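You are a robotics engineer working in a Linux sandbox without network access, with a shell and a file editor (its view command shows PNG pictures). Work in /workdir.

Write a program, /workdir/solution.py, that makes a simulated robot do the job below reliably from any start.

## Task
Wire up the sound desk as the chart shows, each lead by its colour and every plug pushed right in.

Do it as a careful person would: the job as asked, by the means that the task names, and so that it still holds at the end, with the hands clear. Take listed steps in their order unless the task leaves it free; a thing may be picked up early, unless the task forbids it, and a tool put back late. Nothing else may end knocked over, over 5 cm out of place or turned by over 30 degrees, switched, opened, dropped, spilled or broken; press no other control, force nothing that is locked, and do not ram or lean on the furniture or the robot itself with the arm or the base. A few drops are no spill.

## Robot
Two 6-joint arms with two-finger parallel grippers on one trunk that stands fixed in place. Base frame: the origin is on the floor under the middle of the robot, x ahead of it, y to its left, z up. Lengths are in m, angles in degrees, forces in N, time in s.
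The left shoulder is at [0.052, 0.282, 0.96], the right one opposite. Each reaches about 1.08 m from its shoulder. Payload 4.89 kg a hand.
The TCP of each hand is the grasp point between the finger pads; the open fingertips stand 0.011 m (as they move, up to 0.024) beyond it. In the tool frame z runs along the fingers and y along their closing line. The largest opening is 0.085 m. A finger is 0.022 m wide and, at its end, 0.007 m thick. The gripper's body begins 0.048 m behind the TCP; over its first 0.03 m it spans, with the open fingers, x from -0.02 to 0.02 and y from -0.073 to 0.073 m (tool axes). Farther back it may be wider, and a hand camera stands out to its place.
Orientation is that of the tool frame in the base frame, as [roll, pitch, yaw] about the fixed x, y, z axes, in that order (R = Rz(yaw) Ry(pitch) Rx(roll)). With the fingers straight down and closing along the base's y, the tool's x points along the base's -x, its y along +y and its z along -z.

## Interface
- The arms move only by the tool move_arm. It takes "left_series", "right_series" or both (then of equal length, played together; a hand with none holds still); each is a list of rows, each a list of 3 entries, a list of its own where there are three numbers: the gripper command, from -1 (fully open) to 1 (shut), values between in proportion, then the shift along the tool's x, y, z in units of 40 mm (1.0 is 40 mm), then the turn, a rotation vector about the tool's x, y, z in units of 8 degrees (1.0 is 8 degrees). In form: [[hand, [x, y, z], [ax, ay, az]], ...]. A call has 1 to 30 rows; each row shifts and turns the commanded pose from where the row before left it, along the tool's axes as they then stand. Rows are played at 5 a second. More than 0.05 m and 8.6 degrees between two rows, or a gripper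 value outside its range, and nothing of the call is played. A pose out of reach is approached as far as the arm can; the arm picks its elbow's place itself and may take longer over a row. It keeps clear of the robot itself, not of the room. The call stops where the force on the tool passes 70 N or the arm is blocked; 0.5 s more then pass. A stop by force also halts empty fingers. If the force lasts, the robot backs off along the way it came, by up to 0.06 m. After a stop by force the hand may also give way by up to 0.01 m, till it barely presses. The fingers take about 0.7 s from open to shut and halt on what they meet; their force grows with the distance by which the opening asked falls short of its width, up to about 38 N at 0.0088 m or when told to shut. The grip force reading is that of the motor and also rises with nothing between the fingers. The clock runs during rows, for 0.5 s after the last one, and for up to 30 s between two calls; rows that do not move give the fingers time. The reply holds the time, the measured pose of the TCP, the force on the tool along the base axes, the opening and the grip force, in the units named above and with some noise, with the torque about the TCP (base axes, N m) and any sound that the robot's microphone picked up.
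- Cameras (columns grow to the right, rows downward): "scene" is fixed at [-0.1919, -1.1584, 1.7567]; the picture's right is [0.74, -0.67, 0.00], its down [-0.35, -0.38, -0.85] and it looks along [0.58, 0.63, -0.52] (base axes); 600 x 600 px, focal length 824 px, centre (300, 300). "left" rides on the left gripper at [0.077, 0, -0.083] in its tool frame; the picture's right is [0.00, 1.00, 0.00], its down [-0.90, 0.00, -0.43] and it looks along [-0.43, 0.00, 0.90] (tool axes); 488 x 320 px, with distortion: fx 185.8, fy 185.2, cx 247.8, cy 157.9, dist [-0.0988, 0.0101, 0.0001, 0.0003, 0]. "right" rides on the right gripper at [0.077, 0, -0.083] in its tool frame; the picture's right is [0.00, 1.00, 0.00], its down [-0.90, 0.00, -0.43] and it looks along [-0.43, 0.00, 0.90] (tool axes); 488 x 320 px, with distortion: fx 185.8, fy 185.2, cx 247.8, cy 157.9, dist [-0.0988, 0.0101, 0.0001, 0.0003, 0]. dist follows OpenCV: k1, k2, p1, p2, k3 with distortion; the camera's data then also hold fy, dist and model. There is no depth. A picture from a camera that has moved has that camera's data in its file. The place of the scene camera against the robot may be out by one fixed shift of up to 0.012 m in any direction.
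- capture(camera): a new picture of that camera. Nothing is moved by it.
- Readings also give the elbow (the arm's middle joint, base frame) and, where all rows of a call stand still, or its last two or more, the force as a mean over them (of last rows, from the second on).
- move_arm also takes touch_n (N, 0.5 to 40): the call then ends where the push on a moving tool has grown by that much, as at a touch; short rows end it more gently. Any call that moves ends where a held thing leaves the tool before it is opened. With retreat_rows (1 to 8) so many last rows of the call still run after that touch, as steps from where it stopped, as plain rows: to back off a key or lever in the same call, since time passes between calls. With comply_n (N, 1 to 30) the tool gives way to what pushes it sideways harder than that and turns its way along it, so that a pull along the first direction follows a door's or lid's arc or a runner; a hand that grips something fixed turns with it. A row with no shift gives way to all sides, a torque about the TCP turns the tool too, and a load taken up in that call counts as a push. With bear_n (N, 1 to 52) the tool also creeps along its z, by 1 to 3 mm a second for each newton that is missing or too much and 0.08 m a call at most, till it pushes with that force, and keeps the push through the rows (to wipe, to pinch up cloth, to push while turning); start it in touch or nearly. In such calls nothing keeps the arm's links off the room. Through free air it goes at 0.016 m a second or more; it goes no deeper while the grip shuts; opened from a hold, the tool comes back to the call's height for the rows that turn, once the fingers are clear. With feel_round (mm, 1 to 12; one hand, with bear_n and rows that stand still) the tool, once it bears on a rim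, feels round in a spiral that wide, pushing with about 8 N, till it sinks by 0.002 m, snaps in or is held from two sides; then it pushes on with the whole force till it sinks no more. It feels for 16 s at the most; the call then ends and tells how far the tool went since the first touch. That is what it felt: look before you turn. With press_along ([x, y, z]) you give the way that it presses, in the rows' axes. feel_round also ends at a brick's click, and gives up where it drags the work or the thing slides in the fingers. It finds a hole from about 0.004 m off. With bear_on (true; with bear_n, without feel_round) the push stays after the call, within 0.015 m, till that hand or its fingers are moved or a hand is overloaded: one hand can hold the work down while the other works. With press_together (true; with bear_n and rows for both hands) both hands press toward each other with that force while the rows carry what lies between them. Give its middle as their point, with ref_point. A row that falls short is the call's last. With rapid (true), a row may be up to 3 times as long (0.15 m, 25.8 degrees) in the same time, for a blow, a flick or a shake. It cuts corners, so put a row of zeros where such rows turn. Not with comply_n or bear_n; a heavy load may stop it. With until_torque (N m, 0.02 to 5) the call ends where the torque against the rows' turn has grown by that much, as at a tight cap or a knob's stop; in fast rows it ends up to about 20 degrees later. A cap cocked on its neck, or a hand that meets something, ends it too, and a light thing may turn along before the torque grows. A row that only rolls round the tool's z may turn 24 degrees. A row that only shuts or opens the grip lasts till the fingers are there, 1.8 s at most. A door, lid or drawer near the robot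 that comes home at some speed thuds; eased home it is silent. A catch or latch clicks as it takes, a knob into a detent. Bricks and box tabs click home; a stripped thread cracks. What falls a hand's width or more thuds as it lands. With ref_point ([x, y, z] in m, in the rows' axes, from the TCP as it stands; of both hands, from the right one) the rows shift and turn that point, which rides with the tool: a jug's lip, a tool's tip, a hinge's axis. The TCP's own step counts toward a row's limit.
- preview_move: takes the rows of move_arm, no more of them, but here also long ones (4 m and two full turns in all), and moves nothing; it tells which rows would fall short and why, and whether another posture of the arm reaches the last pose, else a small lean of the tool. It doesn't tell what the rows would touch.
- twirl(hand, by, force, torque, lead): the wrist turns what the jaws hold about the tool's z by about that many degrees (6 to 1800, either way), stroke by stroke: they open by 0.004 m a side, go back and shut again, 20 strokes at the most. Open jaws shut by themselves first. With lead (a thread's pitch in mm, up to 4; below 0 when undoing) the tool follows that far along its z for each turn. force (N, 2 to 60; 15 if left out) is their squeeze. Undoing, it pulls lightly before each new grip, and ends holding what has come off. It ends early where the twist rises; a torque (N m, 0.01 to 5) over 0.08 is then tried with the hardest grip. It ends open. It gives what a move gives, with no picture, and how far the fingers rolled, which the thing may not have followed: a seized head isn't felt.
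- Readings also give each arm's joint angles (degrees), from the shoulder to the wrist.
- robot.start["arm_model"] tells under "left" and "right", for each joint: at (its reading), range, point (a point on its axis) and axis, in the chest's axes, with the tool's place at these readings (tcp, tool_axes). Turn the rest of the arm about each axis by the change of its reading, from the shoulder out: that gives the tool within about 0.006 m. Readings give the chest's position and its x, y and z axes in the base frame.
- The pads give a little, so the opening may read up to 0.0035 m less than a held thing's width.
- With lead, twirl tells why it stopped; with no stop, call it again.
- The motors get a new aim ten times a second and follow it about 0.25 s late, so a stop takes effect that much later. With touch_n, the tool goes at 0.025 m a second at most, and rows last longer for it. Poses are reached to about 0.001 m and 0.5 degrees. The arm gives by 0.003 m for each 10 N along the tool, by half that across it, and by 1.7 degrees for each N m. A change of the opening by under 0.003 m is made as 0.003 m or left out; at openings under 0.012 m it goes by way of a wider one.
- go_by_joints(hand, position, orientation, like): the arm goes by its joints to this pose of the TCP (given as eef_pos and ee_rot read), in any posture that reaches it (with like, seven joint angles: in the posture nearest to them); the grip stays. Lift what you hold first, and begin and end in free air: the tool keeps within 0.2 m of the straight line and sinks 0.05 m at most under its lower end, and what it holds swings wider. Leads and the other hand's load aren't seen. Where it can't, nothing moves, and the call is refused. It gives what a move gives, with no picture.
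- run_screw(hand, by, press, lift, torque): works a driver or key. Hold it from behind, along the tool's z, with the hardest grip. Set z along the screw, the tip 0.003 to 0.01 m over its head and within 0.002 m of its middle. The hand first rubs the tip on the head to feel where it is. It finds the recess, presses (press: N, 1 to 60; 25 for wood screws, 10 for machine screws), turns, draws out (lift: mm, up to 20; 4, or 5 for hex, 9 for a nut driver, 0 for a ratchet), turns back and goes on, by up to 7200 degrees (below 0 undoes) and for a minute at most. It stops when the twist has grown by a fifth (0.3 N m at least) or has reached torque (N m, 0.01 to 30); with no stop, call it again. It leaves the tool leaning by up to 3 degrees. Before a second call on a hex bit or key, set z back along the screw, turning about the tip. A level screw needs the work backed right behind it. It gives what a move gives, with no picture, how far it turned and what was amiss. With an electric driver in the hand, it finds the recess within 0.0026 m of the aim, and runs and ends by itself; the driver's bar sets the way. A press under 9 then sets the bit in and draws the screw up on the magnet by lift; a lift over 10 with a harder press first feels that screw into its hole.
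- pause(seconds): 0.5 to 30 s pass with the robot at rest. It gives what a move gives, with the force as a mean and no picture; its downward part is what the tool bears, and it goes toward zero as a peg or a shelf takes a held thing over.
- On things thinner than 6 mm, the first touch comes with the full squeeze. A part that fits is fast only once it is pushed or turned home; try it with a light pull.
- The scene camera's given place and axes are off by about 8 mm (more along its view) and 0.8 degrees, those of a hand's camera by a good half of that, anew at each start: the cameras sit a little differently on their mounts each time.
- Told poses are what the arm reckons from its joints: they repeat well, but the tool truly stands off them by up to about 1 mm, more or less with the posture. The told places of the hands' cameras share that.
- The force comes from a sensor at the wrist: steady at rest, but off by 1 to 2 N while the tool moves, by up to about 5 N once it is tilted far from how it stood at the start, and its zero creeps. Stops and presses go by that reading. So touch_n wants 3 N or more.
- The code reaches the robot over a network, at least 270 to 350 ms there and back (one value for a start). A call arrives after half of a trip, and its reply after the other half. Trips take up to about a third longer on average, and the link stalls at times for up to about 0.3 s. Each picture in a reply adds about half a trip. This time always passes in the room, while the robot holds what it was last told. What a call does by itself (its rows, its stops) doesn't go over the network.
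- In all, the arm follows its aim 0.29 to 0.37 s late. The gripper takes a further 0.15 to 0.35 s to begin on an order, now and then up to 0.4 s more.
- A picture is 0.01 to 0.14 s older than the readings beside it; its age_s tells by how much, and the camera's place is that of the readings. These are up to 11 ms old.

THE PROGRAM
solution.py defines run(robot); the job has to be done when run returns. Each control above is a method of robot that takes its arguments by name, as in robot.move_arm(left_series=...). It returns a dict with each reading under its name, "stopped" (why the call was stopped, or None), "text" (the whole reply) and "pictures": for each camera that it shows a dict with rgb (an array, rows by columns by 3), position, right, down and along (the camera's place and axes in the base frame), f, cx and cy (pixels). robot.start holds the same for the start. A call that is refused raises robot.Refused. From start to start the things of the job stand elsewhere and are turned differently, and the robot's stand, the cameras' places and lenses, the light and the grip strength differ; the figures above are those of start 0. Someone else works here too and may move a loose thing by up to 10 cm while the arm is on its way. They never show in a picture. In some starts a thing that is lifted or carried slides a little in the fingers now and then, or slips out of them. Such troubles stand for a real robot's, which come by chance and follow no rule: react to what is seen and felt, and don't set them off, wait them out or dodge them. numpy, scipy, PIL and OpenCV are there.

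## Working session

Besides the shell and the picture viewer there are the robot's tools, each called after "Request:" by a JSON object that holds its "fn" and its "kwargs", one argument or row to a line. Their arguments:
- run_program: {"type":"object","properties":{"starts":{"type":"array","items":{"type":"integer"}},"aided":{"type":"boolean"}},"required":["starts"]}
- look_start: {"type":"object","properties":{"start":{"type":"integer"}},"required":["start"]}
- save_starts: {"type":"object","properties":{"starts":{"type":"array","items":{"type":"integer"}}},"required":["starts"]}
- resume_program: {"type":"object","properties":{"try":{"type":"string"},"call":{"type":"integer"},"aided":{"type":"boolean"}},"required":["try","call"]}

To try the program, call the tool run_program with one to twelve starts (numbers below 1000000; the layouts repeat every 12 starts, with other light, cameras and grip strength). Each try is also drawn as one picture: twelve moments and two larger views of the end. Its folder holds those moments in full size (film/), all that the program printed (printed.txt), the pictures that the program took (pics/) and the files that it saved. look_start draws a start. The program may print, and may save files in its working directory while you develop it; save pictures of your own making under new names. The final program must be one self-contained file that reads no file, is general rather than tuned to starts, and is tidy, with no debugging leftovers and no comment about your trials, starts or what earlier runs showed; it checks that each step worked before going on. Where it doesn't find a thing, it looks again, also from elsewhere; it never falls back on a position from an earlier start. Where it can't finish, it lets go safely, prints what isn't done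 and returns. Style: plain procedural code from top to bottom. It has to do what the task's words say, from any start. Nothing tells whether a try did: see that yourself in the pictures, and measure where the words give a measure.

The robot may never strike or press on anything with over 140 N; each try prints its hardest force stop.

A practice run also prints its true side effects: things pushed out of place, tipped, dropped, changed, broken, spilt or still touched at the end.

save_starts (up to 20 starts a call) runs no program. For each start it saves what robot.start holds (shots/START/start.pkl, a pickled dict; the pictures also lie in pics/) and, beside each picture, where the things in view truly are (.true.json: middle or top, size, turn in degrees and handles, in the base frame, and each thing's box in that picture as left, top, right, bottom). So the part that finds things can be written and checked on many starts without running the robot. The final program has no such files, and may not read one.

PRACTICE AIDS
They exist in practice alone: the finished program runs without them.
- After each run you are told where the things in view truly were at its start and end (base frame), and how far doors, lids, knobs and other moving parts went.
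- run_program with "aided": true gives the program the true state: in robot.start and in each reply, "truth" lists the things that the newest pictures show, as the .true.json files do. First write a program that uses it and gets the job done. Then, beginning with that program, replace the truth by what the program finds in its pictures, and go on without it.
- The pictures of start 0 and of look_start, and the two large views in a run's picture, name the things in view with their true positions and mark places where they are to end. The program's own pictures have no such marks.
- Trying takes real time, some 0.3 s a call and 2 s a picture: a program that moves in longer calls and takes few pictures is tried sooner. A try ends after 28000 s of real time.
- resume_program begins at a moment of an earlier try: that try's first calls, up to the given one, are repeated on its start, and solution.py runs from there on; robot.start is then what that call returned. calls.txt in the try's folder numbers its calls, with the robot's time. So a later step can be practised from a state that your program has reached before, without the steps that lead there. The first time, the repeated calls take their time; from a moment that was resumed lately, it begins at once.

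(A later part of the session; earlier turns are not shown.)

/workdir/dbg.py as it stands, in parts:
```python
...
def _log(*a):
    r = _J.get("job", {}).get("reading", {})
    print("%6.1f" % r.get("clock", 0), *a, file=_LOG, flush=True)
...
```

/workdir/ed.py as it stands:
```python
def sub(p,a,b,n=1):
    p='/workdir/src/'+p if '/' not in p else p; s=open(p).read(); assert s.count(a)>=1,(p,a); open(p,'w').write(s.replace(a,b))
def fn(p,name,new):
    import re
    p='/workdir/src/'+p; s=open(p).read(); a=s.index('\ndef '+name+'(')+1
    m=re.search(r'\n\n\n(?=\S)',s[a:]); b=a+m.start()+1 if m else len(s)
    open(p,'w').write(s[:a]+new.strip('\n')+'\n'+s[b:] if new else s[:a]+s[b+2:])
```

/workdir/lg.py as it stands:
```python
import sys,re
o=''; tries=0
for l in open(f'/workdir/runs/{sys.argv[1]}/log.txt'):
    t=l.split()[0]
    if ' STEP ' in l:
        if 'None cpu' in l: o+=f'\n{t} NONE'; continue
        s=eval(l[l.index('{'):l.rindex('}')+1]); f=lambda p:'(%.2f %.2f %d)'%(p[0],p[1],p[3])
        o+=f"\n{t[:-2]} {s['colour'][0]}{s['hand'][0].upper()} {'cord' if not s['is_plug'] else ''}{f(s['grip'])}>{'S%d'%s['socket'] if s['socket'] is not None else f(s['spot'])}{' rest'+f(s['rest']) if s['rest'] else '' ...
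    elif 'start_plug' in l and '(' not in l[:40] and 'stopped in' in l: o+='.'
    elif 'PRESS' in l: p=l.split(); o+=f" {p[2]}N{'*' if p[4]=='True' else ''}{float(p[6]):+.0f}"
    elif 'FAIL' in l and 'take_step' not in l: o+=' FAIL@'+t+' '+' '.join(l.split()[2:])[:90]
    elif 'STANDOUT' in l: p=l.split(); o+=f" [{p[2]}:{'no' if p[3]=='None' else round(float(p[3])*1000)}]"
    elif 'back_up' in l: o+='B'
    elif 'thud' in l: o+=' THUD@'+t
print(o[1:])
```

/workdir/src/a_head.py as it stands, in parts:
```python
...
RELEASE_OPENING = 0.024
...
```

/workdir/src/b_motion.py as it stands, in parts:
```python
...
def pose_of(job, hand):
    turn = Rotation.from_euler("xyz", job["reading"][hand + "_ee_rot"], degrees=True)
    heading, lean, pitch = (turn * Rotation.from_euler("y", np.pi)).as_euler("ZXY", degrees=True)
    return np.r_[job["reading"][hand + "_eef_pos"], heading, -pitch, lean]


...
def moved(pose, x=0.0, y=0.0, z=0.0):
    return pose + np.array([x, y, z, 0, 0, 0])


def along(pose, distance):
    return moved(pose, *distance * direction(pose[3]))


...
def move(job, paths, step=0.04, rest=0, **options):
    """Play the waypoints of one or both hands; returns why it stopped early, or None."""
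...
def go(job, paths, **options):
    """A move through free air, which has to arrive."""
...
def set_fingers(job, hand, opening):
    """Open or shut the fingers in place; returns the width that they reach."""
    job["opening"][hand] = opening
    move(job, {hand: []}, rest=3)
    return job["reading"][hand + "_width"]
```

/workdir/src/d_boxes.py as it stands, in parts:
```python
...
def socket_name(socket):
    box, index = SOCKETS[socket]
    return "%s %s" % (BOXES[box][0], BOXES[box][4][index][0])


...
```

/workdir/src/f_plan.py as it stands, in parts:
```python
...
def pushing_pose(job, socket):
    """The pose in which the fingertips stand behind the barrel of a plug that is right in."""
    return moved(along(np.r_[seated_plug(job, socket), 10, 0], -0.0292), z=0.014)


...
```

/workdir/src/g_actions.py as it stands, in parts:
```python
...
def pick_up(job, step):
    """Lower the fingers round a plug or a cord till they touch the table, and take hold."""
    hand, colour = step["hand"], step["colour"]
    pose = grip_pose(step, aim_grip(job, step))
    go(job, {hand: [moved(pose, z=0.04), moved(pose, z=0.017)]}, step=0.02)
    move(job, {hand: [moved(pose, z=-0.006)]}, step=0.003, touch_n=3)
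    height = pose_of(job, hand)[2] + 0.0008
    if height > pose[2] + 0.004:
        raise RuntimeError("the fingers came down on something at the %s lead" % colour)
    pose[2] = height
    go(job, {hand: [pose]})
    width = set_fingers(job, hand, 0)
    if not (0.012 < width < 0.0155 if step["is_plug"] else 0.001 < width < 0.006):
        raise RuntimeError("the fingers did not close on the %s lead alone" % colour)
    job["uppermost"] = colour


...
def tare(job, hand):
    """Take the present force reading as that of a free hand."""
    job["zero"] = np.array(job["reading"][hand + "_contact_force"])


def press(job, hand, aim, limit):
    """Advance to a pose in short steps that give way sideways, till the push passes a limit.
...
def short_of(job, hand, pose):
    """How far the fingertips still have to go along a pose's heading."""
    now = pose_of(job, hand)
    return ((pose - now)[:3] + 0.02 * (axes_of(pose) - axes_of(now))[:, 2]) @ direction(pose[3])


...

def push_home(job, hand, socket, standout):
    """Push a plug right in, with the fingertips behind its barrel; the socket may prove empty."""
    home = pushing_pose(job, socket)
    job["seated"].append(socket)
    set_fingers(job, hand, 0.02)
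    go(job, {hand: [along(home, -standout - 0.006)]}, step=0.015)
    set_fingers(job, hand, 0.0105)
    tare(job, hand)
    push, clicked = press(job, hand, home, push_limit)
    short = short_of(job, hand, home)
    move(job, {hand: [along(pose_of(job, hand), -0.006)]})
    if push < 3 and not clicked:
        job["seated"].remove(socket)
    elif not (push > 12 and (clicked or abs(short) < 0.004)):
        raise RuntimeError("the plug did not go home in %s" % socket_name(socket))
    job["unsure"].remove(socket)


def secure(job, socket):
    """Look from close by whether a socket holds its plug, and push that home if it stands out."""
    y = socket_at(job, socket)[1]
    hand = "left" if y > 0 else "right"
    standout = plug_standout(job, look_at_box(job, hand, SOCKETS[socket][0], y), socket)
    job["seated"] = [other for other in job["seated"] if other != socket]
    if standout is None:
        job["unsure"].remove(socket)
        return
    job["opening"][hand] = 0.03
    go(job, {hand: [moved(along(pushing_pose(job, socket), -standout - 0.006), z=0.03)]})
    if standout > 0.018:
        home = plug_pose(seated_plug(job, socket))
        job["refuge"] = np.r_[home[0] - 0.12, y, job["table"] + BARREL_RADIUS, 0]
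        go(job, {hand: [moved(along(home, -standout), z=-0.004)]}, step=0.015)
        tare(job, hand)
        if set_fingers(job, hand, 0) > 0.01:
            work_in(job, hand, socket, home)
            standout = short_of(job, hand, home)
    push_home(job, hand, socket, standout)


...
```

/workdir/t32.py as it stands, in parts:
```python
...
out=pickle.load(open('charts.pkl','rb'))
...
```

```bash
cd /workdir; cat build.sh; cat lg.sh
```

```text
#!/bin/bash
# build.sh [dbg [extra.py]]
cd /workdir; cat src/*.py > solution.py
[ "$1" = dbg ] && cat dbg.py $2 >> solution.py
python -c "import ast;ast.parse(open('solution.py').read())"; wc -l solution.py
#!/bin/bash
# short log of a run
for r in "$@"; do echo "== $r"; python /workdir/lg.py $r; done
```

```bash
cd /workdir && for r in runs/02[5-7]_*; do awk -v r=$r '/push_home/{ph=1} /let_go/{ if(ph && mx>0){printf "%s ", line}; ph=0; mx=0} ph && / press /{ for(i=1;i<=NF;i++) if($i=="w"){w=$(i+1)}; if(mx==0){w0=w}; if(w>mx){mx=w}; line=sprintf("%.1f>%.1f", w0*1000, mx*1000)} END{print " "r}' $r/log.txt; done
```

```text
10.4>11.5 10.4>10.4 10.4>10.7 10.4>11.1 10.7>10.7 10.4>10.7 10.4>10.7 10.7>10.7 10.4>10.7 10.4>10.7  runs/025_start108
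10.4>11.2 10.4>11.2 10.4>10.9 10.4>10.9 10.4>11.2 10.4>11.2 10.4>10.9 10.4>10.9 10.4>10.9 10.4>10.4  runs/025_start109
10.7>10.7 10.5>11.2 10.7>10.7 10.5>11.2 10.7>11.2 10.5>11.2 10.7>11.5 10.5>11.2 10.5>10.7 10.5>11.2 10.7>11.2  runs/025_start110
10.9>11.5 10.9>11.2 10.9>11.2 10.9>11.2 10.9>11.2 10.9>10.9 10.9>11.5 10.9>11.2 10.9>11.2 10.9>11.2  runs/025_start111
10.8>11.1 10.5>10.8 10.5>10.8 10.8>11.1 10.5>10.8 10.8>10.8 10.5>11.1 10.8>11.1 10.5>10.8 10.8>11.7  runs/025_start112
10.8>10.8 10.3>10.8 10.3>10.8 10.8>11.3 10.8>10.8 10.3>10.8 10.3>10.3 10.3>11.3 10.3>11.3 10.3>10.8  runs/025_start113
10.8>11.2 10.8>11.6 10.8>11.2 10.8>11.2 10.8>11.2 10.8>10.8 10.8>11.2 10.8>11.2 10.8>10.8 10.8>12.0  runs/025_start114
10.8>10.8 10.8>11.3 10.8>12.0 10.3>11.3 10.8>11.3 10.8>11.3 10.3>11.3 10.8>16.1 10.8>11.3 10.8>10.8  runs/025_start115
10.9>11.2 10.9>11.2 10.4>10.9 10.9>12.0 10.4>10.9 10.9>10.9 10.9>11.2 10.4>10.9 10.4>10.9 10.9>11.2  runs/025_start116
10.5>10.7 10.5>11.2 10.5>11.5 10.5>10.5 10.5>11.2 10.5>10.7 10.5>11.2 10.5>10.7 10.5>10.7 10.5>10.7  runs/025_start117
10.4>11.2 10.8>12.0 10.8>11.2 10.4>10.8 10.8>11.6 10.8>12.0 10.4>11.2 10.8>11.6 10.4>10.8 10.8>10.8  runs/025_start118
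10.5>11.2 10.5>10.9 10.9>10.9 10.5>11.2 10.9>11.2 10.5>10.9 10.9>11.2 10.5>10.9 10.5>10.9 10.9>10.9 10.9>11.2 10.1>10.5 10.5>10.9 10.9>11.2  runs/025_start119
10.5>10.9 10.5>11.5 10.5>10.9 10.5>10.5 10.5>10.9 10.5>10.9 10.5>11.2 10.5>10.9 10.5>10.9 10.5>10.9  runs/026_start10546
10.8>11.1 10.5>10.8 10.5>11.1 10.5>11.6 10.5>10.8 10.8>11.6 10.8>10.8 10.5>10.8 10.8>11.1 10.5>11.6  runs/026_start11654
10.9>11.9 10.5>11.2 10.9>10.9 10.9>10.9 10.5>11.2 10.9>11.2 10.9>11.2 10.9>11.2 10.9>11.6 10.9>11.9 10.5>10.5  runs/026_start1202
10.4>10.9 10.9>11.2 10.4>10.4 10.4>10.9 10.4>11.2 10.4>11.5 10.4>10.9 10.4>11.2 10.4>11.2 10.4>10.9  runs/026_start12763
10.4>10.9 10.4>10.9 10.4>10.9 10.4>10.9 10.4>10.9 10.4>10.9 10.4>11.2 10.4>10.4 10.4>11.2 10.4>11.5  runs/026_start2405
10.5>11.3 10.9>11.3 10.5>11.3 10.9>11.3 10.9>11.3 10.5>10.9 10.9>12.1 10.5>10.9 10.9>12.1 10.5>10.9  runs/026_start3611
10.4>10.9 10.4>10.9 10.4>10.9 10.4>10.9 10.4>10.9 10.4>10.4 10.4>10.9 10.4>10.9 10.4>10.9 10.4>11.2 10.4>10.9  runs/026_start4814
10.4>11.1 10.4>11.1 10.4>10.7 10.4>10.7 10.4>10.7 10.4>10.4 10.4>10.4 10.4>10.7 10.4>10.7 10.4>10.7  runs/026_start5003
10.4>10.8 10.8>11.2 10.8>11.2 10.4>11.6 10.8>11.2 10.4>10.8 10.8>11.2 10.4>10.8 10.4>10.8 10.4>10.8  runs/026_start6118
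10.5>10.8 10.5>11.1 10.5>11.1 10.5>10.8 10.5>10.8 10.5>10.8 10.5>10.5 10.5>10.8 10.5>11.6 10.5>10.8  runs/026_start7207
10.5>10.9 10.5>10.9 10.5>10.9 10.9>11.3 10.5>11.3 10.9>12.1 10.5>10.9 10.9>10.9 10.5>10.9 10.5>10.9 10.5>10.9 10.5>10.9 10.9>10.9  runs/026_start8320
10.9>11.6 10.9>11.6 10.9>11.2 10.9>11.2 10.6>10.9 10.9>11.2 10.9>11.6 10.9>11.2 10.9>10.9 10.9>11.9  runs/026_start9433
10.5>11.2 10.9>10.9 10.5>10.9 10.9>11.5 10.9>11.5 10.5>10.9 10.9>11.5 10.5>10.9 10.5>10.9 10.9>11.2 10.9>11.2 10.9>11.5 10.9>10.9 10.5>11.2 10.1>10.9 10.5>10.9 10.5>10.5 10.9>11.2 10.1>10.5 10.5>10.9  runs/027_start119
10.9>12.1 10.5>11.3 10.5>10.9 10.9>11.3 10.5>11.3 10.5>11.3 10.5>11.3 10.5>10.9 10.5>11.3 10.9>12.1 10.9>10.9 10.9>10.9 10.5>10.9 10.9>11.3 10.9>11.3 10.9>12.1 10.5>10.5 10.1>10.5 10.5>10.9 10.9>18.3  runs/027_start8320
```

```bash
cd /workdir && n=$(grep -n "press.*w 0.016" runs/025_start115/log.txt | head -1 | cut -d: -f1); sed -n "$((n-16)),$((n+8))p" runs/025_start115/log.txt | cut -c1-200; echo; for r in 026_start8320 026_start1202 026_start4814 025_start110; do ./lg.sh $r | grep -n "FAIL\|\[" | cut -c1-250; done; cat dbg.py
```

```text
 751.7   #403 press l [831.1 230.3 793.9] [-0.2  7.6  0.1] err [0.1 0.1 0.1] F [-3.0, -0.9, 0.4] M 0.16 w 0.0136   
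 752.8   #404 press l [832.7 230.3 793.9] [-0.1  7.6  0.1] err [-1.1  0.1  0.1] F [-6.8, 0.2, 2.2] M 0.11 w 0.0136   
 754.0   #405 press l [833.  230.4 794.1] [-0.3  7.4  0.1] err [-1.1 -0.  -0.2] F [-8.2, -0.9, 0.8] M 0.11 w 0.0136   
 755.1   #406 press l [832.9 230.4 793.9] [-0.2  7.7  0.1] err [ 2.8 -0.  -0.2] F [-0.2, -1.1, -0.7] M 0.13 w 0.0136   
 755.1 PRESS 8 N False short -1.2
 756.2   #407 press l [833.1 230.3 794. ] [-0.1  7.5  0.1] err [-2.8  0.1  0.5] F [-7.9, 0.2, 2.4] M 0.13 w 0.0136   
 757.4   #408 press l [834.1 230.2 794.4] [-0.1  7.2  0.2] err [-1.  -0.2 -0. ] F [-12.3, 1.6, 1.8] M 0.21 w 0.0136   
 758.5   #409 press l [833.9 230.3 793.9] [-0.2  7.7  0.1] err [ 4.1  0.1 -0.5] F [-0.8, 0.5, -0.2] M 0.15 w 0.0136   
 758.5 PRESS 12 N False short -2.2
 760.5   #410 push_home l [833.9 230.3 794.6] [-0.6  8.  -0.2] err [0. 0. 0.] F [0.6, 0.3, 0.7] M 0.05 w 0.0196   
 761.8   #411 push_home l [805.2 230.1 788.3] [-0.1 10.  -0.2] err [-0.1 -0.1  0.9] F [0.2, -0.4, 1.5] M 0.04 w 0.0196   
 763.7   #412 push_home l [805.3 230.4 787.1] [-0.1  9.9 -0.2] err [0. 0. 0.] F [0.5, -0.6, 0.9] M 0.07 w 0.0108   
 764.9   #413 press l [807.  230.2 786.9] [-0.1  9.8 -0.2] err [-1.3 -0.2 -0.2] F [0.1, 0.0, 1.2] M 0.01 w 0.0108   
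 766.0   #414 press l [810.7 230.5 787.1] [-0.1  9.9 -0.2] err [0.7 0.2 0.1] F [0.4, 0.0, 1.6] M 0.08 w 0.0108   
 767.1   #415 press l [811.5 230.4 787.5] [-0.1  9.4 -0.1] err [-2.2 -0.2  0.2] F [-8.0, 0.0, 0.8] M 0.17 w 0.0113   
 768.3   #416 press l [812.4 230.3 786.9] [-0.   9.1 -0.1] err [-2.1 -0.2 -0.7] F [-15.4, 0.7, 2.0] M 0.17 w 0.0115   
 771.3   #417 press l [818.7 230.8 787.8] [-0.3  9.6  0.1] err [3.3 0.2 0.4] F [-3.6, -1.2, 1.0] M 0.06 w 0.0161   
 772.4   #418 press l [820.6 230.8 788.4] [-0.2  9.5  0.2] err [-1.1  0.2  0.5] F [-6.7, 0.0, 2.5] M 0.1 w 0.0136   
 773.6   #419 press l [821.8 230.5 788.4] [-0.3  9.2  0.2] err [-1.8 -0.4 -0.5] F [-10.5, -0.8, 2.3] M 0.24 w 0.0136   
 774.7   #420 press l [825.  230.5 788.4] [-0.3  9.3  0.2] err [ 0.9  0.1 -0.5] F [-9.8, -0.6, 1.8] M 0.08 w 0.0136  heard: snap 
 775.8   #421 press l [826.3 230.3 788.7] [-0.3  9.1  0.2] err [-1.3 -0.2 -0.1] F [-14.2, -0.7, 0.8] M 0.1 w 0.0136   
 777.0   #422 press l [827.  230.2 788.6] [-0.3  9.1  0.2] err [-0.4 -0.1 -0.3] F [-16.1, -0.5, 2.5] M 0.05 w 0.0136   
 778.1   #423 press l [826.5 230.5 788.8] [-0.3  9.8  0.2] err [5.3 0.3 0.2] F [1.5, -1.6, -0.3] M -0.08 w 0.0136   
 778.1 PRESS 17 N True short -5.4
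 779.3   #424 push_home l [820.8 231.  789.6] [-0.3  9.9  0.2] err [0.3 0.5 0.8] F [1.8, -0.5, -0.5] M 0.0 w 0.0136   

14:1058 yL (0.69 0.27 66)>S0 c0.1.. 9N-1 13N-2 19N*+2 [0:4] [1:3] [2:3] [3:2] [4:3] [5:3] [6:-1] [7:1] [8:1] [9:0] [0:0] 17N+1 [2:1] 17N+2 FAIL@1193.1 push_home the plug did not go home in MIXER MIC FAIL@1193.1 secure the plug did not go home in MIXE
14:1053 yL (0.69 0.32 64)>S0 c0.1B 18N+1B. 8N-0 11N-1 19N*-2 [0:0] [1:0] [2:0] [3:1] [4:-2] [5:0] [6:0] [7:0] [8:0] [9:no] [9:0] 20N-0
14:1070 yL (0.67 0.31 71)>S0 c0.1.. 9N-2 11N-2 18N*-5 [0:0] [1:1] [2:0] [3:0] [4:1] [5:1] [6:0] [7:1] [8:0] [9:no] [9:-2] 17N-2
13:1018 yL (0.68 0.33 71)>S0 c0.1B 19N-0B. 9N-0 14N-1 17N*-1 [0:1] [1:0] [2:0] [3:0] [4:0] [5:0] [6:0] [7:1] [8:0] [9:no] [9:0] 17N+1


# ======== debug wrapper (not part of the final program)
import pickle, time, traceback
np.set_printoptions(linewidth=200, suppress=True, precision=3)
_LOG = open("log.txt", "w"); _DATA = []; _J = {}
def _log(*a):
    r = _J.get("job", {}).get("reading", {})
    print("%6.1f" % r.get("clock", 0), *a, file=_LOG, flush=True)
def _state(job): return {k: (list(v) if isinstance(v, list) else dict(v) if isinstance(v, dict) else v) for k, v in job.items() if k not in ("robot", "reading")}
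class _Rob:
    def __init__(s, r): s.r = r; s.start = r.start; s.calls = 0
    def __getattr__(s, n): return getattr(s.r, n)
    def move_arm(s, **k):
        s.calls += 1; r = s.r.move_arm(**k); _J["heard"] = _J.get("heard", "") + "".join(re.findall("heard:.*", r["text"])); return r
    def capture(s, camera):
        s.calls += 1; r = s.r.capture(camera=camera); _J["truth"] = r.get("truth"); return r
_snap = snap
def snap(job, hand):
    v = _snap(job, hand); v["truth"] = _J["truth"]; v["call"] = job["robot"].calls
    _DATA.append(("view", _J.get("where"), dict(v, rgb=cv2.imencode(".png", v["rgb"])[1]), _state(job)))
    return v
_move = move
def move(job, paths, step=0.04, rest=0, **o):
    _J["job"] = job
    _J["heard"] = ""; s = _move(job, paths, step, rest, **o); r = job["reading"]; job["heard"] = _J["heard"]
    for h in list(paths)[:1]:
        p = pose_of(job, h); e = (p - paths[h][-1]) if len(paths[h]) else np.zeros(6)
        _log("  #%d" % job["robot"].calls, _J.get("where"), h[0], (p[:3] * 1000).round(1), p[3:].round(1), "err", (e[:3] * 1000).round(1), "F", r[h + "_contact_force"], "M", r[h + "_moment"][1], "w", r[h + "_width"], o or "", job["heard"], (s or "")[:90])
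        if "thud" in job["heard"] or (s and "touch_n" not in o): print("!", r["clock"], _J.get("where"), job["heard"], (s or "")[:120])
    return s
def _wrap(name, after=None):
    f = globals()[name]
    def g(*a, **k):
        old = _J.get("where"); _J["where"] = name; t = time.process_time()
        try:
            r = f(*a, **k)
        except RuntimeError as e:
            _log("FAIL", name, e); raise
        finally:
            _J["where"] = old
        if after: after(a, r, time.process_time() - t)
        return r
    globals()[name] = g
def _chosen(a, s, t):
    _log("STEP", s and {k: (v.round(3).tolist() if isinstance(v, np.ndarray) else round(float(v), 2) if isinstance(v, float) else v) for k, v in s.items()}, "cpu %.1f" % t)
    _DATA.append(("step", None, s and dict(s), _state(a[0])))
    if a[0]["troubles"] >= _J.get("fails", 12): raise SystemExit
    if _J.get("stop") and len(a[0]["seated"]) >= _J["stop"]: raise SystemExit
for _n in ("survey", "look_down", "back_up", "pick_up", "lay_out", "hoist", "doubtful_sockets", "put_down", "start_plug", "work_in", "push_home", "let_go", "take_step", "secure"): _wrap(_n)
_wrap("choose_step", _chosen)
_wrap("look_at_box", lambda a, r, t: _log("BOX", a[2], a[0]["places"][a[2]] * [1000, 1000, 1000, 1, 1], "cpu %.1f" % t))
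_wrap("fit_box", lambda a, r, t: _J.get("where") == "look_at_box" and _log("    fit %.2f" % r[0]))
_wrap("press", lambda a, r, t: _log("PRESS", "%.0f N" % r[0], r[1], "short %.1f" % (1000 * short_of(a[0], a[1], a[2]))))
_wrap("plug_standout", lambda a, r, t: _log("STANDOUT", a[2], r))
_run = run
def run(robot):
    try: _run(_Rob(robot))
    except SystemExit: pass
    except Exception: print(traceback.format_exc()[-900:])
    finally:
        j = _J["job"]; print("seated", len(j["seated"]), "steps", sum(d[0] == "step" for d in _DATA), "clock", j["reading"]["clock"])
        pickle.dump(_DATA, open("data.pkl", "wb"))
```

```bash
cd /workdir && grep -n -B3 "passed it" runs/027_start8320/log.txt | cut -c1-190 | head -24; cat ed.py; cat x_drop.py
```

```text
896-1595.8     fit 0.33
897-1595.8 BOX 4 [ 867.465 -313.067  773.699   -0.179    0.218] cpu 0.5
898-1599.2   #840 pick_up r [ 749.5 -212.9  836.1] [-5.7  7.6 -0.3] err [ 0.6  0.5 -0.5] F [-0.1, -0.2, 1.1] M -0.01 w 0.0195   
899:1602.1   #842 pick_up r [ 752.5 -219.7  828.5] [-7.3  8.5  1.5] err [-5.6  8.6 44.9] F [-1.8, 0.9, 5.1] M 0.03 w 0.0203   stopped in row 4 (right hand): the force on the tool passed its 
900:1602.1 FAIL pick_up a move was stopped: stopped in row 4 (right hand): the force on the tool passed its limit at 90 N (the readings are from after the stop); the commanded pose is now th
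901:1602.1 FAIL take_step a move was stopped: stopped in row 4 (right hand): the force on the tool passed its limit at 90 N (the readings are from after the stop); the commanded pose is now 
--
910-1616.2     fit 0.33
911-1616.2 BOX 4 [ 866.883 -313.177  773.816    0.235    0.44 ] cpu 0.5
912-1619.7   #852 pick_up r [ 747.8 -222.7  835.2] [-8.8  8.3 -0.2] err [ 0.1  0.3 -1.4] F [0.1, 0.2, 0.9] M 0.03 w 0.0195   
913:1621.7   #854 pick_up r [ 750.9 -223.8  828.8] [-8.8  8.2 -0.1] err [-8.3  3.4 45.2] F [-0.3, 0.1, 1.5] M 0.05 w 0.0195   stopped in row 3 (right hand): the force on the tool passed its 
914:1621.7 FAIL pick_up a move was stopped: stopped in row 3 (right hand): the force on the tool passed its limit at 70 N (the readings are from after the stop); the commanded pose is now th
915:1621.7 FAIL take_step a move was stopped: stopped in row 3 (right hand): the force on the tool passed its limit at 70 N (the readings are from after the stop); the commanded pose is now 
def sub(p,a,b,n=1):
    p='/workdir/src/'+p if '/' not in p else p; s=open(p).read(); assert s.count(a)>=1,(p,a); open(p,'w').write(s.replace(a,b))
def fn(p,name,new):
    import re
    p='/workdir/src/'+p; s=open(p).read(); a=s.index('\ndef '+name+'(')+1
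    m=re.search(r'\n\n\n(?=\S)',s[a:]); b=a+m.start()+1 if m else len(s)
    open(p,'w').write(s[:a]+new.strip('\n')+'\n'+s[b:] if new else s[:a]+s[b+2:])

# practice only: let go of the lead at chance moments to try the recovery
import random
_J["fails"] = 24
_go = go
_R = random.Random()
_J["drops"] = 0
def go(job, paths, **options):
    hand = list(paths)[0]
    if _J["drops"] == 0 and "seed" not in _J:
        _J["seed"] = 1; _R.seed(int(job["reading"]["left_eef_pos"][0] * 1e4) + 1)
    chance = {"hoist": 0.12, "lay_out": 0.09, "take_step": 0.3, "start_plug": 0.03, "put_down": 0.1}.get(_J.get("where"), 0)
    if len(paths) == 1 and holds(job, hand) and _J["drops"] < 6 and _R.random() < chance:
        _J["drops"] += 1
        poses = between([pose_of(job, hand)] + list(paths[hand]), 0.025)
        k = _R.randrange(1, len(poses))
        move(job, {hand: list(poses[1:k + 1])}, step=0.03)
        _log("FAIL drop", _J.get("where"), pose_of(job, hand).round(2))
        set_fingers(job, hand, 0.03); move(job, {hand: []}, rest=3); set_fingers(job, hand, 0)
        raise RuntimeError("test drop in " + _J.get("where"))
    return _go(job, paths, **options)
```

```bash
cd /workdir && python - <<'E'
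from ed import *
fn('g_actions.py','push_home','''
def push_home(job, hand, socket, standout):
    """Push a plug right in, with the fingertips behind its barrel; the socket may prove empty."""
    home = pushing_pose(job, socket)
    job["seated"].append(socket)
    set_fingers(job, hand, 0.02)
    go(job, {hand: [along(home, -standout - 0.006)]}, step=0.015)
    set_fingers(job, hand, 0.0105)
    tare(job, hand)
    push, clicked = press(job, hand, home, push_limit)
    short, on_barrel = short_of(job, hand, home), job["reading"][hand + "_width"] > 0.0125
    set_fingers(job, hand, RELEASE_OPENING)
    move(job, {hand: [along(pose_of(job, hand), -0.006)]})
    if push < 3 and not clicked and not on_barrel:
        job["seated"].remove(socket)
    elif not (push > 12 and (clicked or abs(short) < 0.004 and not on_barrel)):
        raise RuntimeError("the plug did not go home in %s" % socket_name(socket))
    job["unsure"].remove(socket)
''')
sub('g_actions.py','''    """Look from close by whether a socket holds its plug, and push that home if it stands out."""
''','''    """Look from close by at a socket, and push its plug home or feel that there is none."""
''')
sub('g_actions.py','''SOCKETS[socket][0], y), socket)
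    job["seated"] = [other for other in job["seated"] if other != socket]
    if standout is None:
        job["unsure"].remove(socket)
        return
''','''SOCKETS[socket][0], y), socket) or 0
    job["seated"] = [other for other in job["seated"] if other != socket]
''')
sub('g_actions.py','''moved(pose, z=0.017)]}, step=0.02)
''','''moved(pose, z=0.017)]}, step=0.02, touch_n=8)
''')
E
grep -n "def secure" -A22 src/g_actions.py; cat src/c_camera.py src/d_boxes.py
```

```text
292:def secure(job, socket):
293-    """Look from close by at a socket, and push its plug home or feel that there is none."""
294-    y = socket_at(job, socket)[1]
295-    hand = "left" if y > 0 else "right"
296-    standout = plug_standout(job, look_at_box(job, hand, SOCKETS[socket][0], y), socket) or 0
297-    job["seated"] = [other for other in job["seated"] if other != socket]
298-    job["opening"][hand] = 0.03
299-    go(job, {hand: [moved(along(pushing_pose(job, socket), -standout - 0.006), z=0.03)]})
300-    if standout > 0.018:
301-        home = plug_pose(seated_plug(job, socket))
302-        job["refuge"] = np.r_[home[0] - 0.12, y, job["table"] + BARREL_RADIUS, 0]
303-        go(job, {hand: [moved(along(home, -standout), z=-0.004)]}, step=0.015)
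304-        tare(job, hand)
305-        if set_fingers(job, hand, 0) > 0.01:
306-            work_in(job, hand, socket, home)
307-            standout = short_of(job, hand, home)
308-    push_home(job, hand, socket, standout)
309-
310-
311-def take_step(job, step):
312-    """Pick a lead up, and plug the held end in or put it down where the step says."""
313-    hand, socket, rest = step["hand"], step["socket"], step["rest"]
314-    if socket is None:


# ---------------------------------------------------------------- cameras

def snap(job, hand):
    """A picture of a hand's camera, together with the tool's pose."""
    picture = job["robot"].capture(camera=hand)["pictures"][hand]
    pose = pose_of(job, hand)
    view = {"hand": hand, "rgb": picture["rgb"], "tcp": pose[:3], "tool": axes_of(pose),
            "opening": job["reading"][hand + "_width"], "dist": np.array(picture["dist"], float),
            "lens": np.array([[picture["f"], 0, picture["cx"] - 0.5],
                              [0, picture["fy"], picture["cy"] - 0.5], [0, 0, 1]])}
    if hand not in job["mount"]:
        axes = np.column_stack([picture["right"], picture["down"], picture["along"]])
        job["mount"][hand] = np.r_[view["tool"].T @ (picture["position"] - pose[:3]),
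                                   Rotation.from_matrix(view["tool"].T @ axes).as_rotvec()]
    return mounted(view, job["mount"][hand])


def mounted(view, mount):
    """The view, with the camera at the given place and turn in the tool frame."""
    return dict(view, eye=view["tcp"] + view["tool"] @ mount[:3],
                axes=view["tool"] @ Rotation.from_rotvec(mount[3:]).as_matrix())


def project(view, points):
    """The pixels at which a view shows points."""
    local = (points - view["eye"]) @ view["axes"]
    x, y = np.moveaxis(local[..., :2] / np.maximum(local[..., 2:], 1e-3), -1, 0)
    k1, k2, p1, p2, k3 = view["dist"]
    r2 = np.minimum(x * x + y * y, 4)
    scale = 1 + r2 * (k1 + r2 * (k2 + r2 * k3))
    bent = np.stack([x * scale + 2 * p1 * x * y + p2 * (r2 + 2 * x * x),
                     y * scale + 2 * p2 * x * y + p1 * (r2 + 2 * y * y)], -1)
    return bent * np.diag(view["lens"])[:2] + view["lens"][:2, 2]


def rays_of(view, pixels):
    """Camera-frame rays through the pixels."""
    flat = cv2.undistortPointsIter(np.reshape(pixels, (-1, 1, 2)).astype(float), view["lens"],
                                   view["dist"], None, None, (cv2.TERM_CRITERIA_COUNT, 20, 0))
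    return np.c_[flat[:, 0], np.ones(len(flat))]


def sample(view, image, grid):
    """What an image of this view shows at a two-dimensional grid of points."""
    pixels = project(view, grid).astype(np.float32)
    return cv2.remap(image, pixels[..., 0], pixels[..., 1], cv2.INTER_LINEAR)


def unhidden(view):
    """Mask of the pixels that the hand's own fingers leave free."""
    mask = np.ones(view["rgb"].shape[:2], np.float32)
    half, tip = view["opening"] / 2, fingertip(view["opening"])
    for side in (1, -1):
        pad = corners_of((-0.013, 0.012), (half - 0.001, half + 0.012), (tip - 0.042, tip))
        link = np.r_[corners_of((-0.017, 0.017), (half + 0.003, half + 0.03), (tip - 0.038,)),
                     corners_of((-0.021, 0.021), (0, 0.08), (-0.085,))]
        palm = corners_of((-0.03, 0.021), (0, 0.04), (-0.09, -0.052))
        for part in (pad, link, palm):
            corners = view["tcp"] + (part * [1, side, 1]) @ view["tool"].T
            pixels = project(view, np.linspace(corners[:, None], corners[None], 5).reshape(-1, 3))
            cv2.fillConvexPoly(mask, cv2.convexHull(pixels.round().astype(np.int32)), 0)
    return mask


def corners_of(xs, ys, zs):
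    return np.array([(x, y, z) for x in xs for y in ys for z in zs])


def matched_features(views):
    """Pairs of views and the rays along which both see the same feature."""
    sift, features, pairs = cv2.SIFT_create(contrastThreshold=0.02), [], []
    for view in views:
        grey = cv2.cvtColor(view["rgb"], cv2.COLOR_RGB2GRAY)
        grey = cv2.resize(grey, None, fx=2, fy=2, interpolation=cv2.INTER_CUBIC)
        mask = cv2.resize(unhidden(view).astype(np.uint8), None, fx=2, fy=2)
        spots, looks = sift.detectAndCompute(grey, mask)
        features.append((rays_of(view, cv2.KeyPoint_convert(spots) / 2 - 0.375), looks))
    for i, (rays, looks) in enumerate(features):
        for j, (other_rays, other_looks) in enumerate(features[:i]):
            for best, second in cv2.BFMatcher().knnMatch(looks, other_looks, k=2):
                if best.distance < 0.7 * second.distance:
                    pairs.append((i, j, rays[best.queryIdx], other_rays[best.trainIdx]))
    return [np.array(column) for column in zip(*pairs)]


def triangulate(views, mount, pairs):
    """For each pair of rays: by how many pixels they miss each other, and where they meet."""
    placed = [mounted(view, mount) for view in views]
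    eyes, axes = (np.array([view[key] for view in placed]) for key in ("eye", "axes"))
    i, j, a, b = pairs
    a, b = np.einsum("nij,nj->ni", axes[i], a), np.einsum("nij,nj->ni", axes[j], b)
    base, normal = eyes[j] - eyes[i], np.cross(a, b)
    slopes = np.c_[np.einsum("nji,nj->ni", axes[i], np.cross(b, base))[:, :2],
                   np.einsum("nji,nj->ni", axes[j], np.cross(base, a))[:, :2]]
    miss = views[0]["lens"][0, 0] * (normal * base).sum(1) / np.linalg.norm(slopes, axis=1)
    depth = (np.cross(base, b) * normal).sum(1) / (normal * normal).sum(1)
    return miss, eyes[i] + a * depth[:, None], depth


def finger_misfit(view):
    """Find the edges of the open pads; returns how far a mount puts them off, in pixels."""
    grey = cv2.GaussianBlur(view["rgb"].max(2).astype(np.float32), (0, 0), 0.8)
    half, tip = view["opening"] / 2, fingertip(view["opening"])
    edges = [((0.009, half + 0.0025, tip - 0.001), (0.009, half + 0.0055, tip - 0.001), (0, 0, 1)),
             ((0.004, half + 0.0002, tip), (-0.007, half + 0.0002, tip), (0, -1, 0)),
             ((-0.011, half, tip - 0.008), (-0.011, half, tip - 0.03), (0, -1, 0))]
    offsets, marks = np.arange(-0.007, 0.007, 0.0001), []
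    for edge in np.concatenate([np.array(edges) * [1, side, 1] for side in (1, -1)]):
        first, last, outward = edge @ view["tool"].T
        line = view["tcp"] + np.linspace(first, last, 9)
        strip = sample(view, grey, line[:, None] + offsets[:, None] * outward)
        rise = np.gradient(cv2.GaussianBlur(strip, (15, 1), 0), axis=1).argmax(1)
        pixels = project(view, line + np.median(offsets[rise]) * outward)
        way = (pixels[-1] - pixels[0]) / np.linalg.norm(pixels[-1] - pixels[0])
        marks.append((line[4], pixels[4], [-way[1], way[0]]))
    points, pixels, across = (np.array(column) for column in zip(*marks))
    return lambda mount: ((project(mounted(view, mount), points) - pixels) * across).sum(1)


def calibrate(job, hand, views, finger_view):
    """Fit the camera's mount to its views and to its fingers; returns the points it saw."""
    mount = job["mount"][hand]
    pairs = matched_features(views)
    miss, _, depth = triangulate(views, mount, pairs)
    pairs = [column[(abs(miss) < 8) & (depth > 0.1) & (depth < 0.7)] for column in pairs]
    if len(pairs[0]) < 50:
        raise RuntimeError("too little is seen to calibrate the %s camera" % hand)

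    def scene_misfit(mount):
        miss = triangulate(views, mount, pairs)[0]
        return miss / np.sqrt(np.hypot(0.3, miss))

    mount = least_squares(scene_misfit, mount, loss="cauchy", x_scale=0.001).x
    fingers = finger_misfit(mounted(finger_view, mount))
    mount = least_squares(lambda mount: np.r_[scene_misfit(mount), np.repeat(fingers(mount), 40)],
                          mount, loss="cauchy", x_scale=0.001).x
    job["mount"][hand] = mount
    miss, points, _ = triangulate(views, mount, pairs)
    return points[abs(miss) < 0.6]


# ---------------------------------------------------------------- boxes and chart
# A box's place is [x, y, z, heading, roll]: the middle of its face at socket height, the
# way in which a plug goes in, and how far its left side is raised.

def on_face(place, left, up=0.0, deep=0.0):
    """Points given along a box's face, above its sockets and into the box."""
    axes = Rotation.from_euler("ZX", place[3:], degrees=True).as_matrix()
    return place[:3] + np.stack(np.broadcast_arrays(deep, left, up), -1) @ axes.T


def socket_at(job, socket):
    box, index = SOCKETS[socket]
    return on_face(job["places"][box], BOXES[box][4][index][3] / 1000)


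def box_corners(job, box):
    half, height = BOXES[box][2] / 2000, BOXES[box][3] / 1000
    corners = corners_of((-half, half), (-SOCKET_HEIGHT, height - SOCKET_HEIGHT), (0, BOX_DEPTH))
    return on_face(job["places"][box], *corners.T)


def box_gap(job, points):
    """Distance from each point to the nearest box."""
    gaps = []
    for place, (_, _, width, height, _) in zip(job["places"], BOXES):
        half = np.array([BOX_DEPTH, width / 1000, height / 1000]) / 2
        local = (points - place[:3]) @ Rotation.from_euler("z", place[3], degrees=True).as_matrix()
        beyond = abs(local - [half[0], 0, half[2] - SOCKET_HEIGHT]) - half
        gaps.append(np.linalg.norm(np.maximum(beyond, 0), axis=-1))
    return np.min(gaps, axis=0)


def socket_name(socket):
    box, index = SOCKETS[socket]
    return "%s %s" % (BOXES[box][0], BOXES[box][4][index][0])


def lettering(box):
    """For each word on the box's face: a grid of places on the face, and the ink on them."""
    name, name_width, _, _, labels = BOXES[box]
    words = [(name, name_width, 9.6, 0, -NAME_BELOW_SOCKET)]
    words += [label + (LABEL_ABOVE_SOCKET,) for label in labels]
    patches = []
    for text, width, height, left, up in words:
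        ink = np.zeros((160, 1100), np.uint8)
        cv2.putText(ink, text, (20, 120), cv2.FONT_HERSHEY_SIMPLEX, 4, 255, 17, cv2.LINE_AA)
        x, y, w, h = cv2.boundingRect(ink)
        ink = cv2.resize(ink[y:y + h, x:x + w], (round(width * 10), round(height * 10)))
        ink = cv2.GaussianBlur(np.pad(ink, 20).astype(np.float32), (0, 0), 7)
        lefts, ups = np.meshgrid(*[(count - 1) / 2e4 - np.arange(count) / 1e4
                                   for count in ink.shape[::-1]])
        sign = -1 if name == "JINGLES" else 1
        patches.append([part[2::7, 2::7] for part in (lefts + left / 1000, ups + up, sign * ink)])
    return patches


def standard(values):
    """The values with zero mean and unit length, so that products of them are correlations."""
    values = values - values.mean()
    return values / (np.linalg.norm(values) + 1e-6)


def grey_of(view):
    """Brightness, with not-a-number where the fingers are."""
    return np.where(unhidden(view) > 0, view["rgb"].mean(2), np.nan).astype(np.float32)


def row_of_faces(points):
    """Place of the upright plane that holds most of the points: the boxes' lettering."""
    best = []
    for heading in np.arange(-15, 15, 0.5):
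        depth = points @ direction(heading)
        near = abs(depth[:, None] - depth[::5]) < 0.002
        best.append((near.sum(0).max(), heading, points[near[:, near.sum(0).argmax()]]))
    _, heading, inside = max(best, key=lambda entry: entry[0])
    labels = np.percentile(inside[:, 2], 60)
    return np.r_[inside[:, :2].mean(0), labels - LABEL_ABOVE_SOCKET, heading, 0]


def search_box(views, box, around, span, depths):
    """The most likely places of a box's lettering, up to a span beside a given place."""
    patches, cell = lettering(box), 0.0007
    rise, reach = 14, round(span / cell)
    lefts, ups = np.meshgrid((reach + 140 - np.arange(2 * reach + 281)) * cell,
                             (rise + 40 - np.arange(2 * rise + 90)) * cell)
    greys = [np.nan_to_num(grey_of(view), nan=80) for view in views]
    scores = np.zeros((len(depths), 2 * rise + 1, 2 * reach + 1))
    for score, deep in zip(scores, depths):
        grid = on_face(around, lefts, ups, deep)
        flats = [sample(view, grey, grid) for view, grey in zip(views, greys)]
        for word_lefts, word_ups, ink in patches:
            row, column = 40 - round(word_ups[0, 0] / cell), 140 - round(word_lefts[0, 0] / cell)
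            part = np.s_[row:row + 2 * rise + len(ink), column:column + 2 * reach + ink.shape[1]]
            matches = [cv2.matchTemplate(flat[part], ink, cv2.TM_CCOEFF_NORMED) for flat in flats]
            score += np.sort(matches, axis=0)[-2:].mean(0)
    guesses = []
    for _ in range(3):
        layer, row, column = np.unravel_index(scores.argmax(), scores.shape)
        point = on_face(around, (reach - column) * cell, (rise - row) * cell, depths[layer])
        guesses.append(np.r_[point, around[3:]])
        scores[:, :, max(column - 6, 0):column + 7] = -9
    return guesses


def fit_box(views, box, guess):
    """Refine a box's place on its lettering; returns how well that matches, and the place."""
    words, patches = [], lettering(box)
    for view in views:
        grey = grey_of(view)
        for lefts, ups, ink in patches:
            points = on_face(guess, lefts, ups)
            distance = np.linalg.norm(points.mean((0, 1)) - view["eye"])
            if distance < 0.35 and sample(view, grey, points).min() > 0:
                words.append((view, np.nan_to_num(grey), lefts, ups, standard(ink), distance ** -3))
    if len(words) < 2:
        return 0.0, guess
    units = np.array([0.001, 0.001, 0.001, 2, 1])

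    def match(change):
        place = guess + change * units
        matches = [(standard(sample(view, grey, on_face(place, lefts, ups))) * ink).sum()
                   for view, grey, lefts, ups, ink, _ in words]
        return np.average(np.maximum(matches, 0) ** 3, weights=[word[-1] for word in words])

    first = max(([deep, 0, up, turn, 0] for deep in (-2, 0, 2) for up in (-2, -1, 0, 1, 2)
                 for turn in (-2, 0, 2)), key=match)
    best = minimize(lambda change: -match(change), first, method="Nelder-Mead", options={
        "initial_simplex": first + np.eye(6, 5), "xatol": 0.05, "fatol": 1e-4, "maxfev": 400})
    return np.cbrt(-best.fun), guess + best.x * units


def locate_box(views, box, around, span, depths, least):
    """The box's place if the views show it near another place, else None."""
    fits = [fit_box(views, box, guess) for guess in search_box(views, box, around, span, depths)]
    match, place = max(fits, key=lambda fit: fit[0])
    return place if match > least else None


def colour_maps(rgb, white):
    """For each lead colour, how fully each pixel shows it, from 0 to 1."""
    smooth = cv2.GaussianBlur(rgb.astype(np.float32), (0, 0), 0.5) / np.float32(white)
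    hue, _, value = cv2.split(cv2.cvtColor(smooth, cv2.COLOR_RGB2HSV))
    strength = np.clip(((value - smooth.min(2)) / (value + 0.1) - 0.1) / 0.3, 0, 1)
    return {colour: strength * np.clip((21 - abs(wrap(hue - own))) / 7, 0, 1)
            for colour, own in HUES.items()}


def read_chart(job, views, points):
    """The lead colour of each socket, from where the chart's lines run down side by side."""
    middle = job["places"][2]
    behind = points[((points - middle[:3]) @ direction(middle[3]) > BOX_DEPTH + 0.02)
                    & (points[:, 2] > middle[2] + 0.02)]
    if len(behind) < 20:
        return None
    terms = np.c_[np.ones(len(behind)), behind[:, 1:] - np.median(behind[:, 1:], axis=0)]
    plane = least_squares(lambda plane: terms @ plane - behind[:, 0],
                          [np.median(behind[:, 0]), 0, 0.5], loss="cauchy", f_scale=0.003).x
    ys, zs = np.meshgrid(np.arange(0.3, -0.3, -0.001), np.arange(-0.13, 0.13, 0.002))
    grid = np.stack([plane[0] + plane[1] * ys + plane[2] * zs, ys, zs], -1)
    grid[..., 1:] += np.median(behind[:, 1:], axis=0)
    votes = []
    for view in views:
        flat = cv2.blur(sample(view, view["rgb"].astype(np.float32), grid) + 1, (3, 5))
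        card = cv2.morphologyEx(flat, cv2.MORPH_CLOSE, np.ones((1, 17), np.uint8))
        hues, strengths, _ = cv2.split(cv2.cvtColor(flat / card, cv2.COLOR_RGB2HSV))
        strengths *= card.min(2) > 0.6 * np.percentile(card.min(2), 95)
        for hue, strength in zip(hues, strengths):
            lines = [min(HUES, key=lambda colour: abs(wrap(hue[peak] - HUES[colour])))
                     for peak in find_peaks(strength, height=0.08, distance=14)[0]]
            if sorted(lines) == sorted(2 * list(HUES)):
                votes.append(tuple(lines))
    reading = max(votes, key=votes.count, default=None)
    return reading if votes.count(reading) >= 8 else None
```

```bash
cd /workdir && cat > x_test2.py <<'E'

# practice only: provoke the fingers opening in mid-push, unseen plugs and empty sockets
import random
RIGHT_IN = -1
_J["fails"] = 24
_R = random.Random(5)
_J["n"] = 0
_move2 = move
def move(job, paths, step=0.04, rest=0, **o):
    h = list(paths)[0]
    if (_J.get("where") == "press" and job["opening"][h] == 0.0105 and job["reading"][h + "_contact_force"][0] < -10
            and _J["n"] < 7 and _R.random() < 0.12):
        _J["n"] += 1; _log("FAIL reopen")
        job["opening"][h] = 0.018; _move2(job, {h: []}, rest=2); job["opening"][h] = 0.0105
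        return _move2(job, paths, step, 2, **o)
    return _move2(job, paths, step, rest, **o)
_ps = plug_standout
def plug_standout(job, views, socket):
    r = _ps(job, views, socket)
    if _J.get("where") == "secure" and _R.random() < 0.4:
        _log("FAIL blind"); return None
    return r
_sp = start_plug
def start_plug(job, hand, socket):
    if _J.get("empt", 0) < 2 and _R.random() < 0.25:
        _J["empt"] = _J.get("empt", 0) + 1; _log("FAIL nostart"); raise RuntimeError("test: not started")
    return _sp(job, hand, socket)
E
./build.sh dbg x_test2.py
```

```text
1397 solution.py
```

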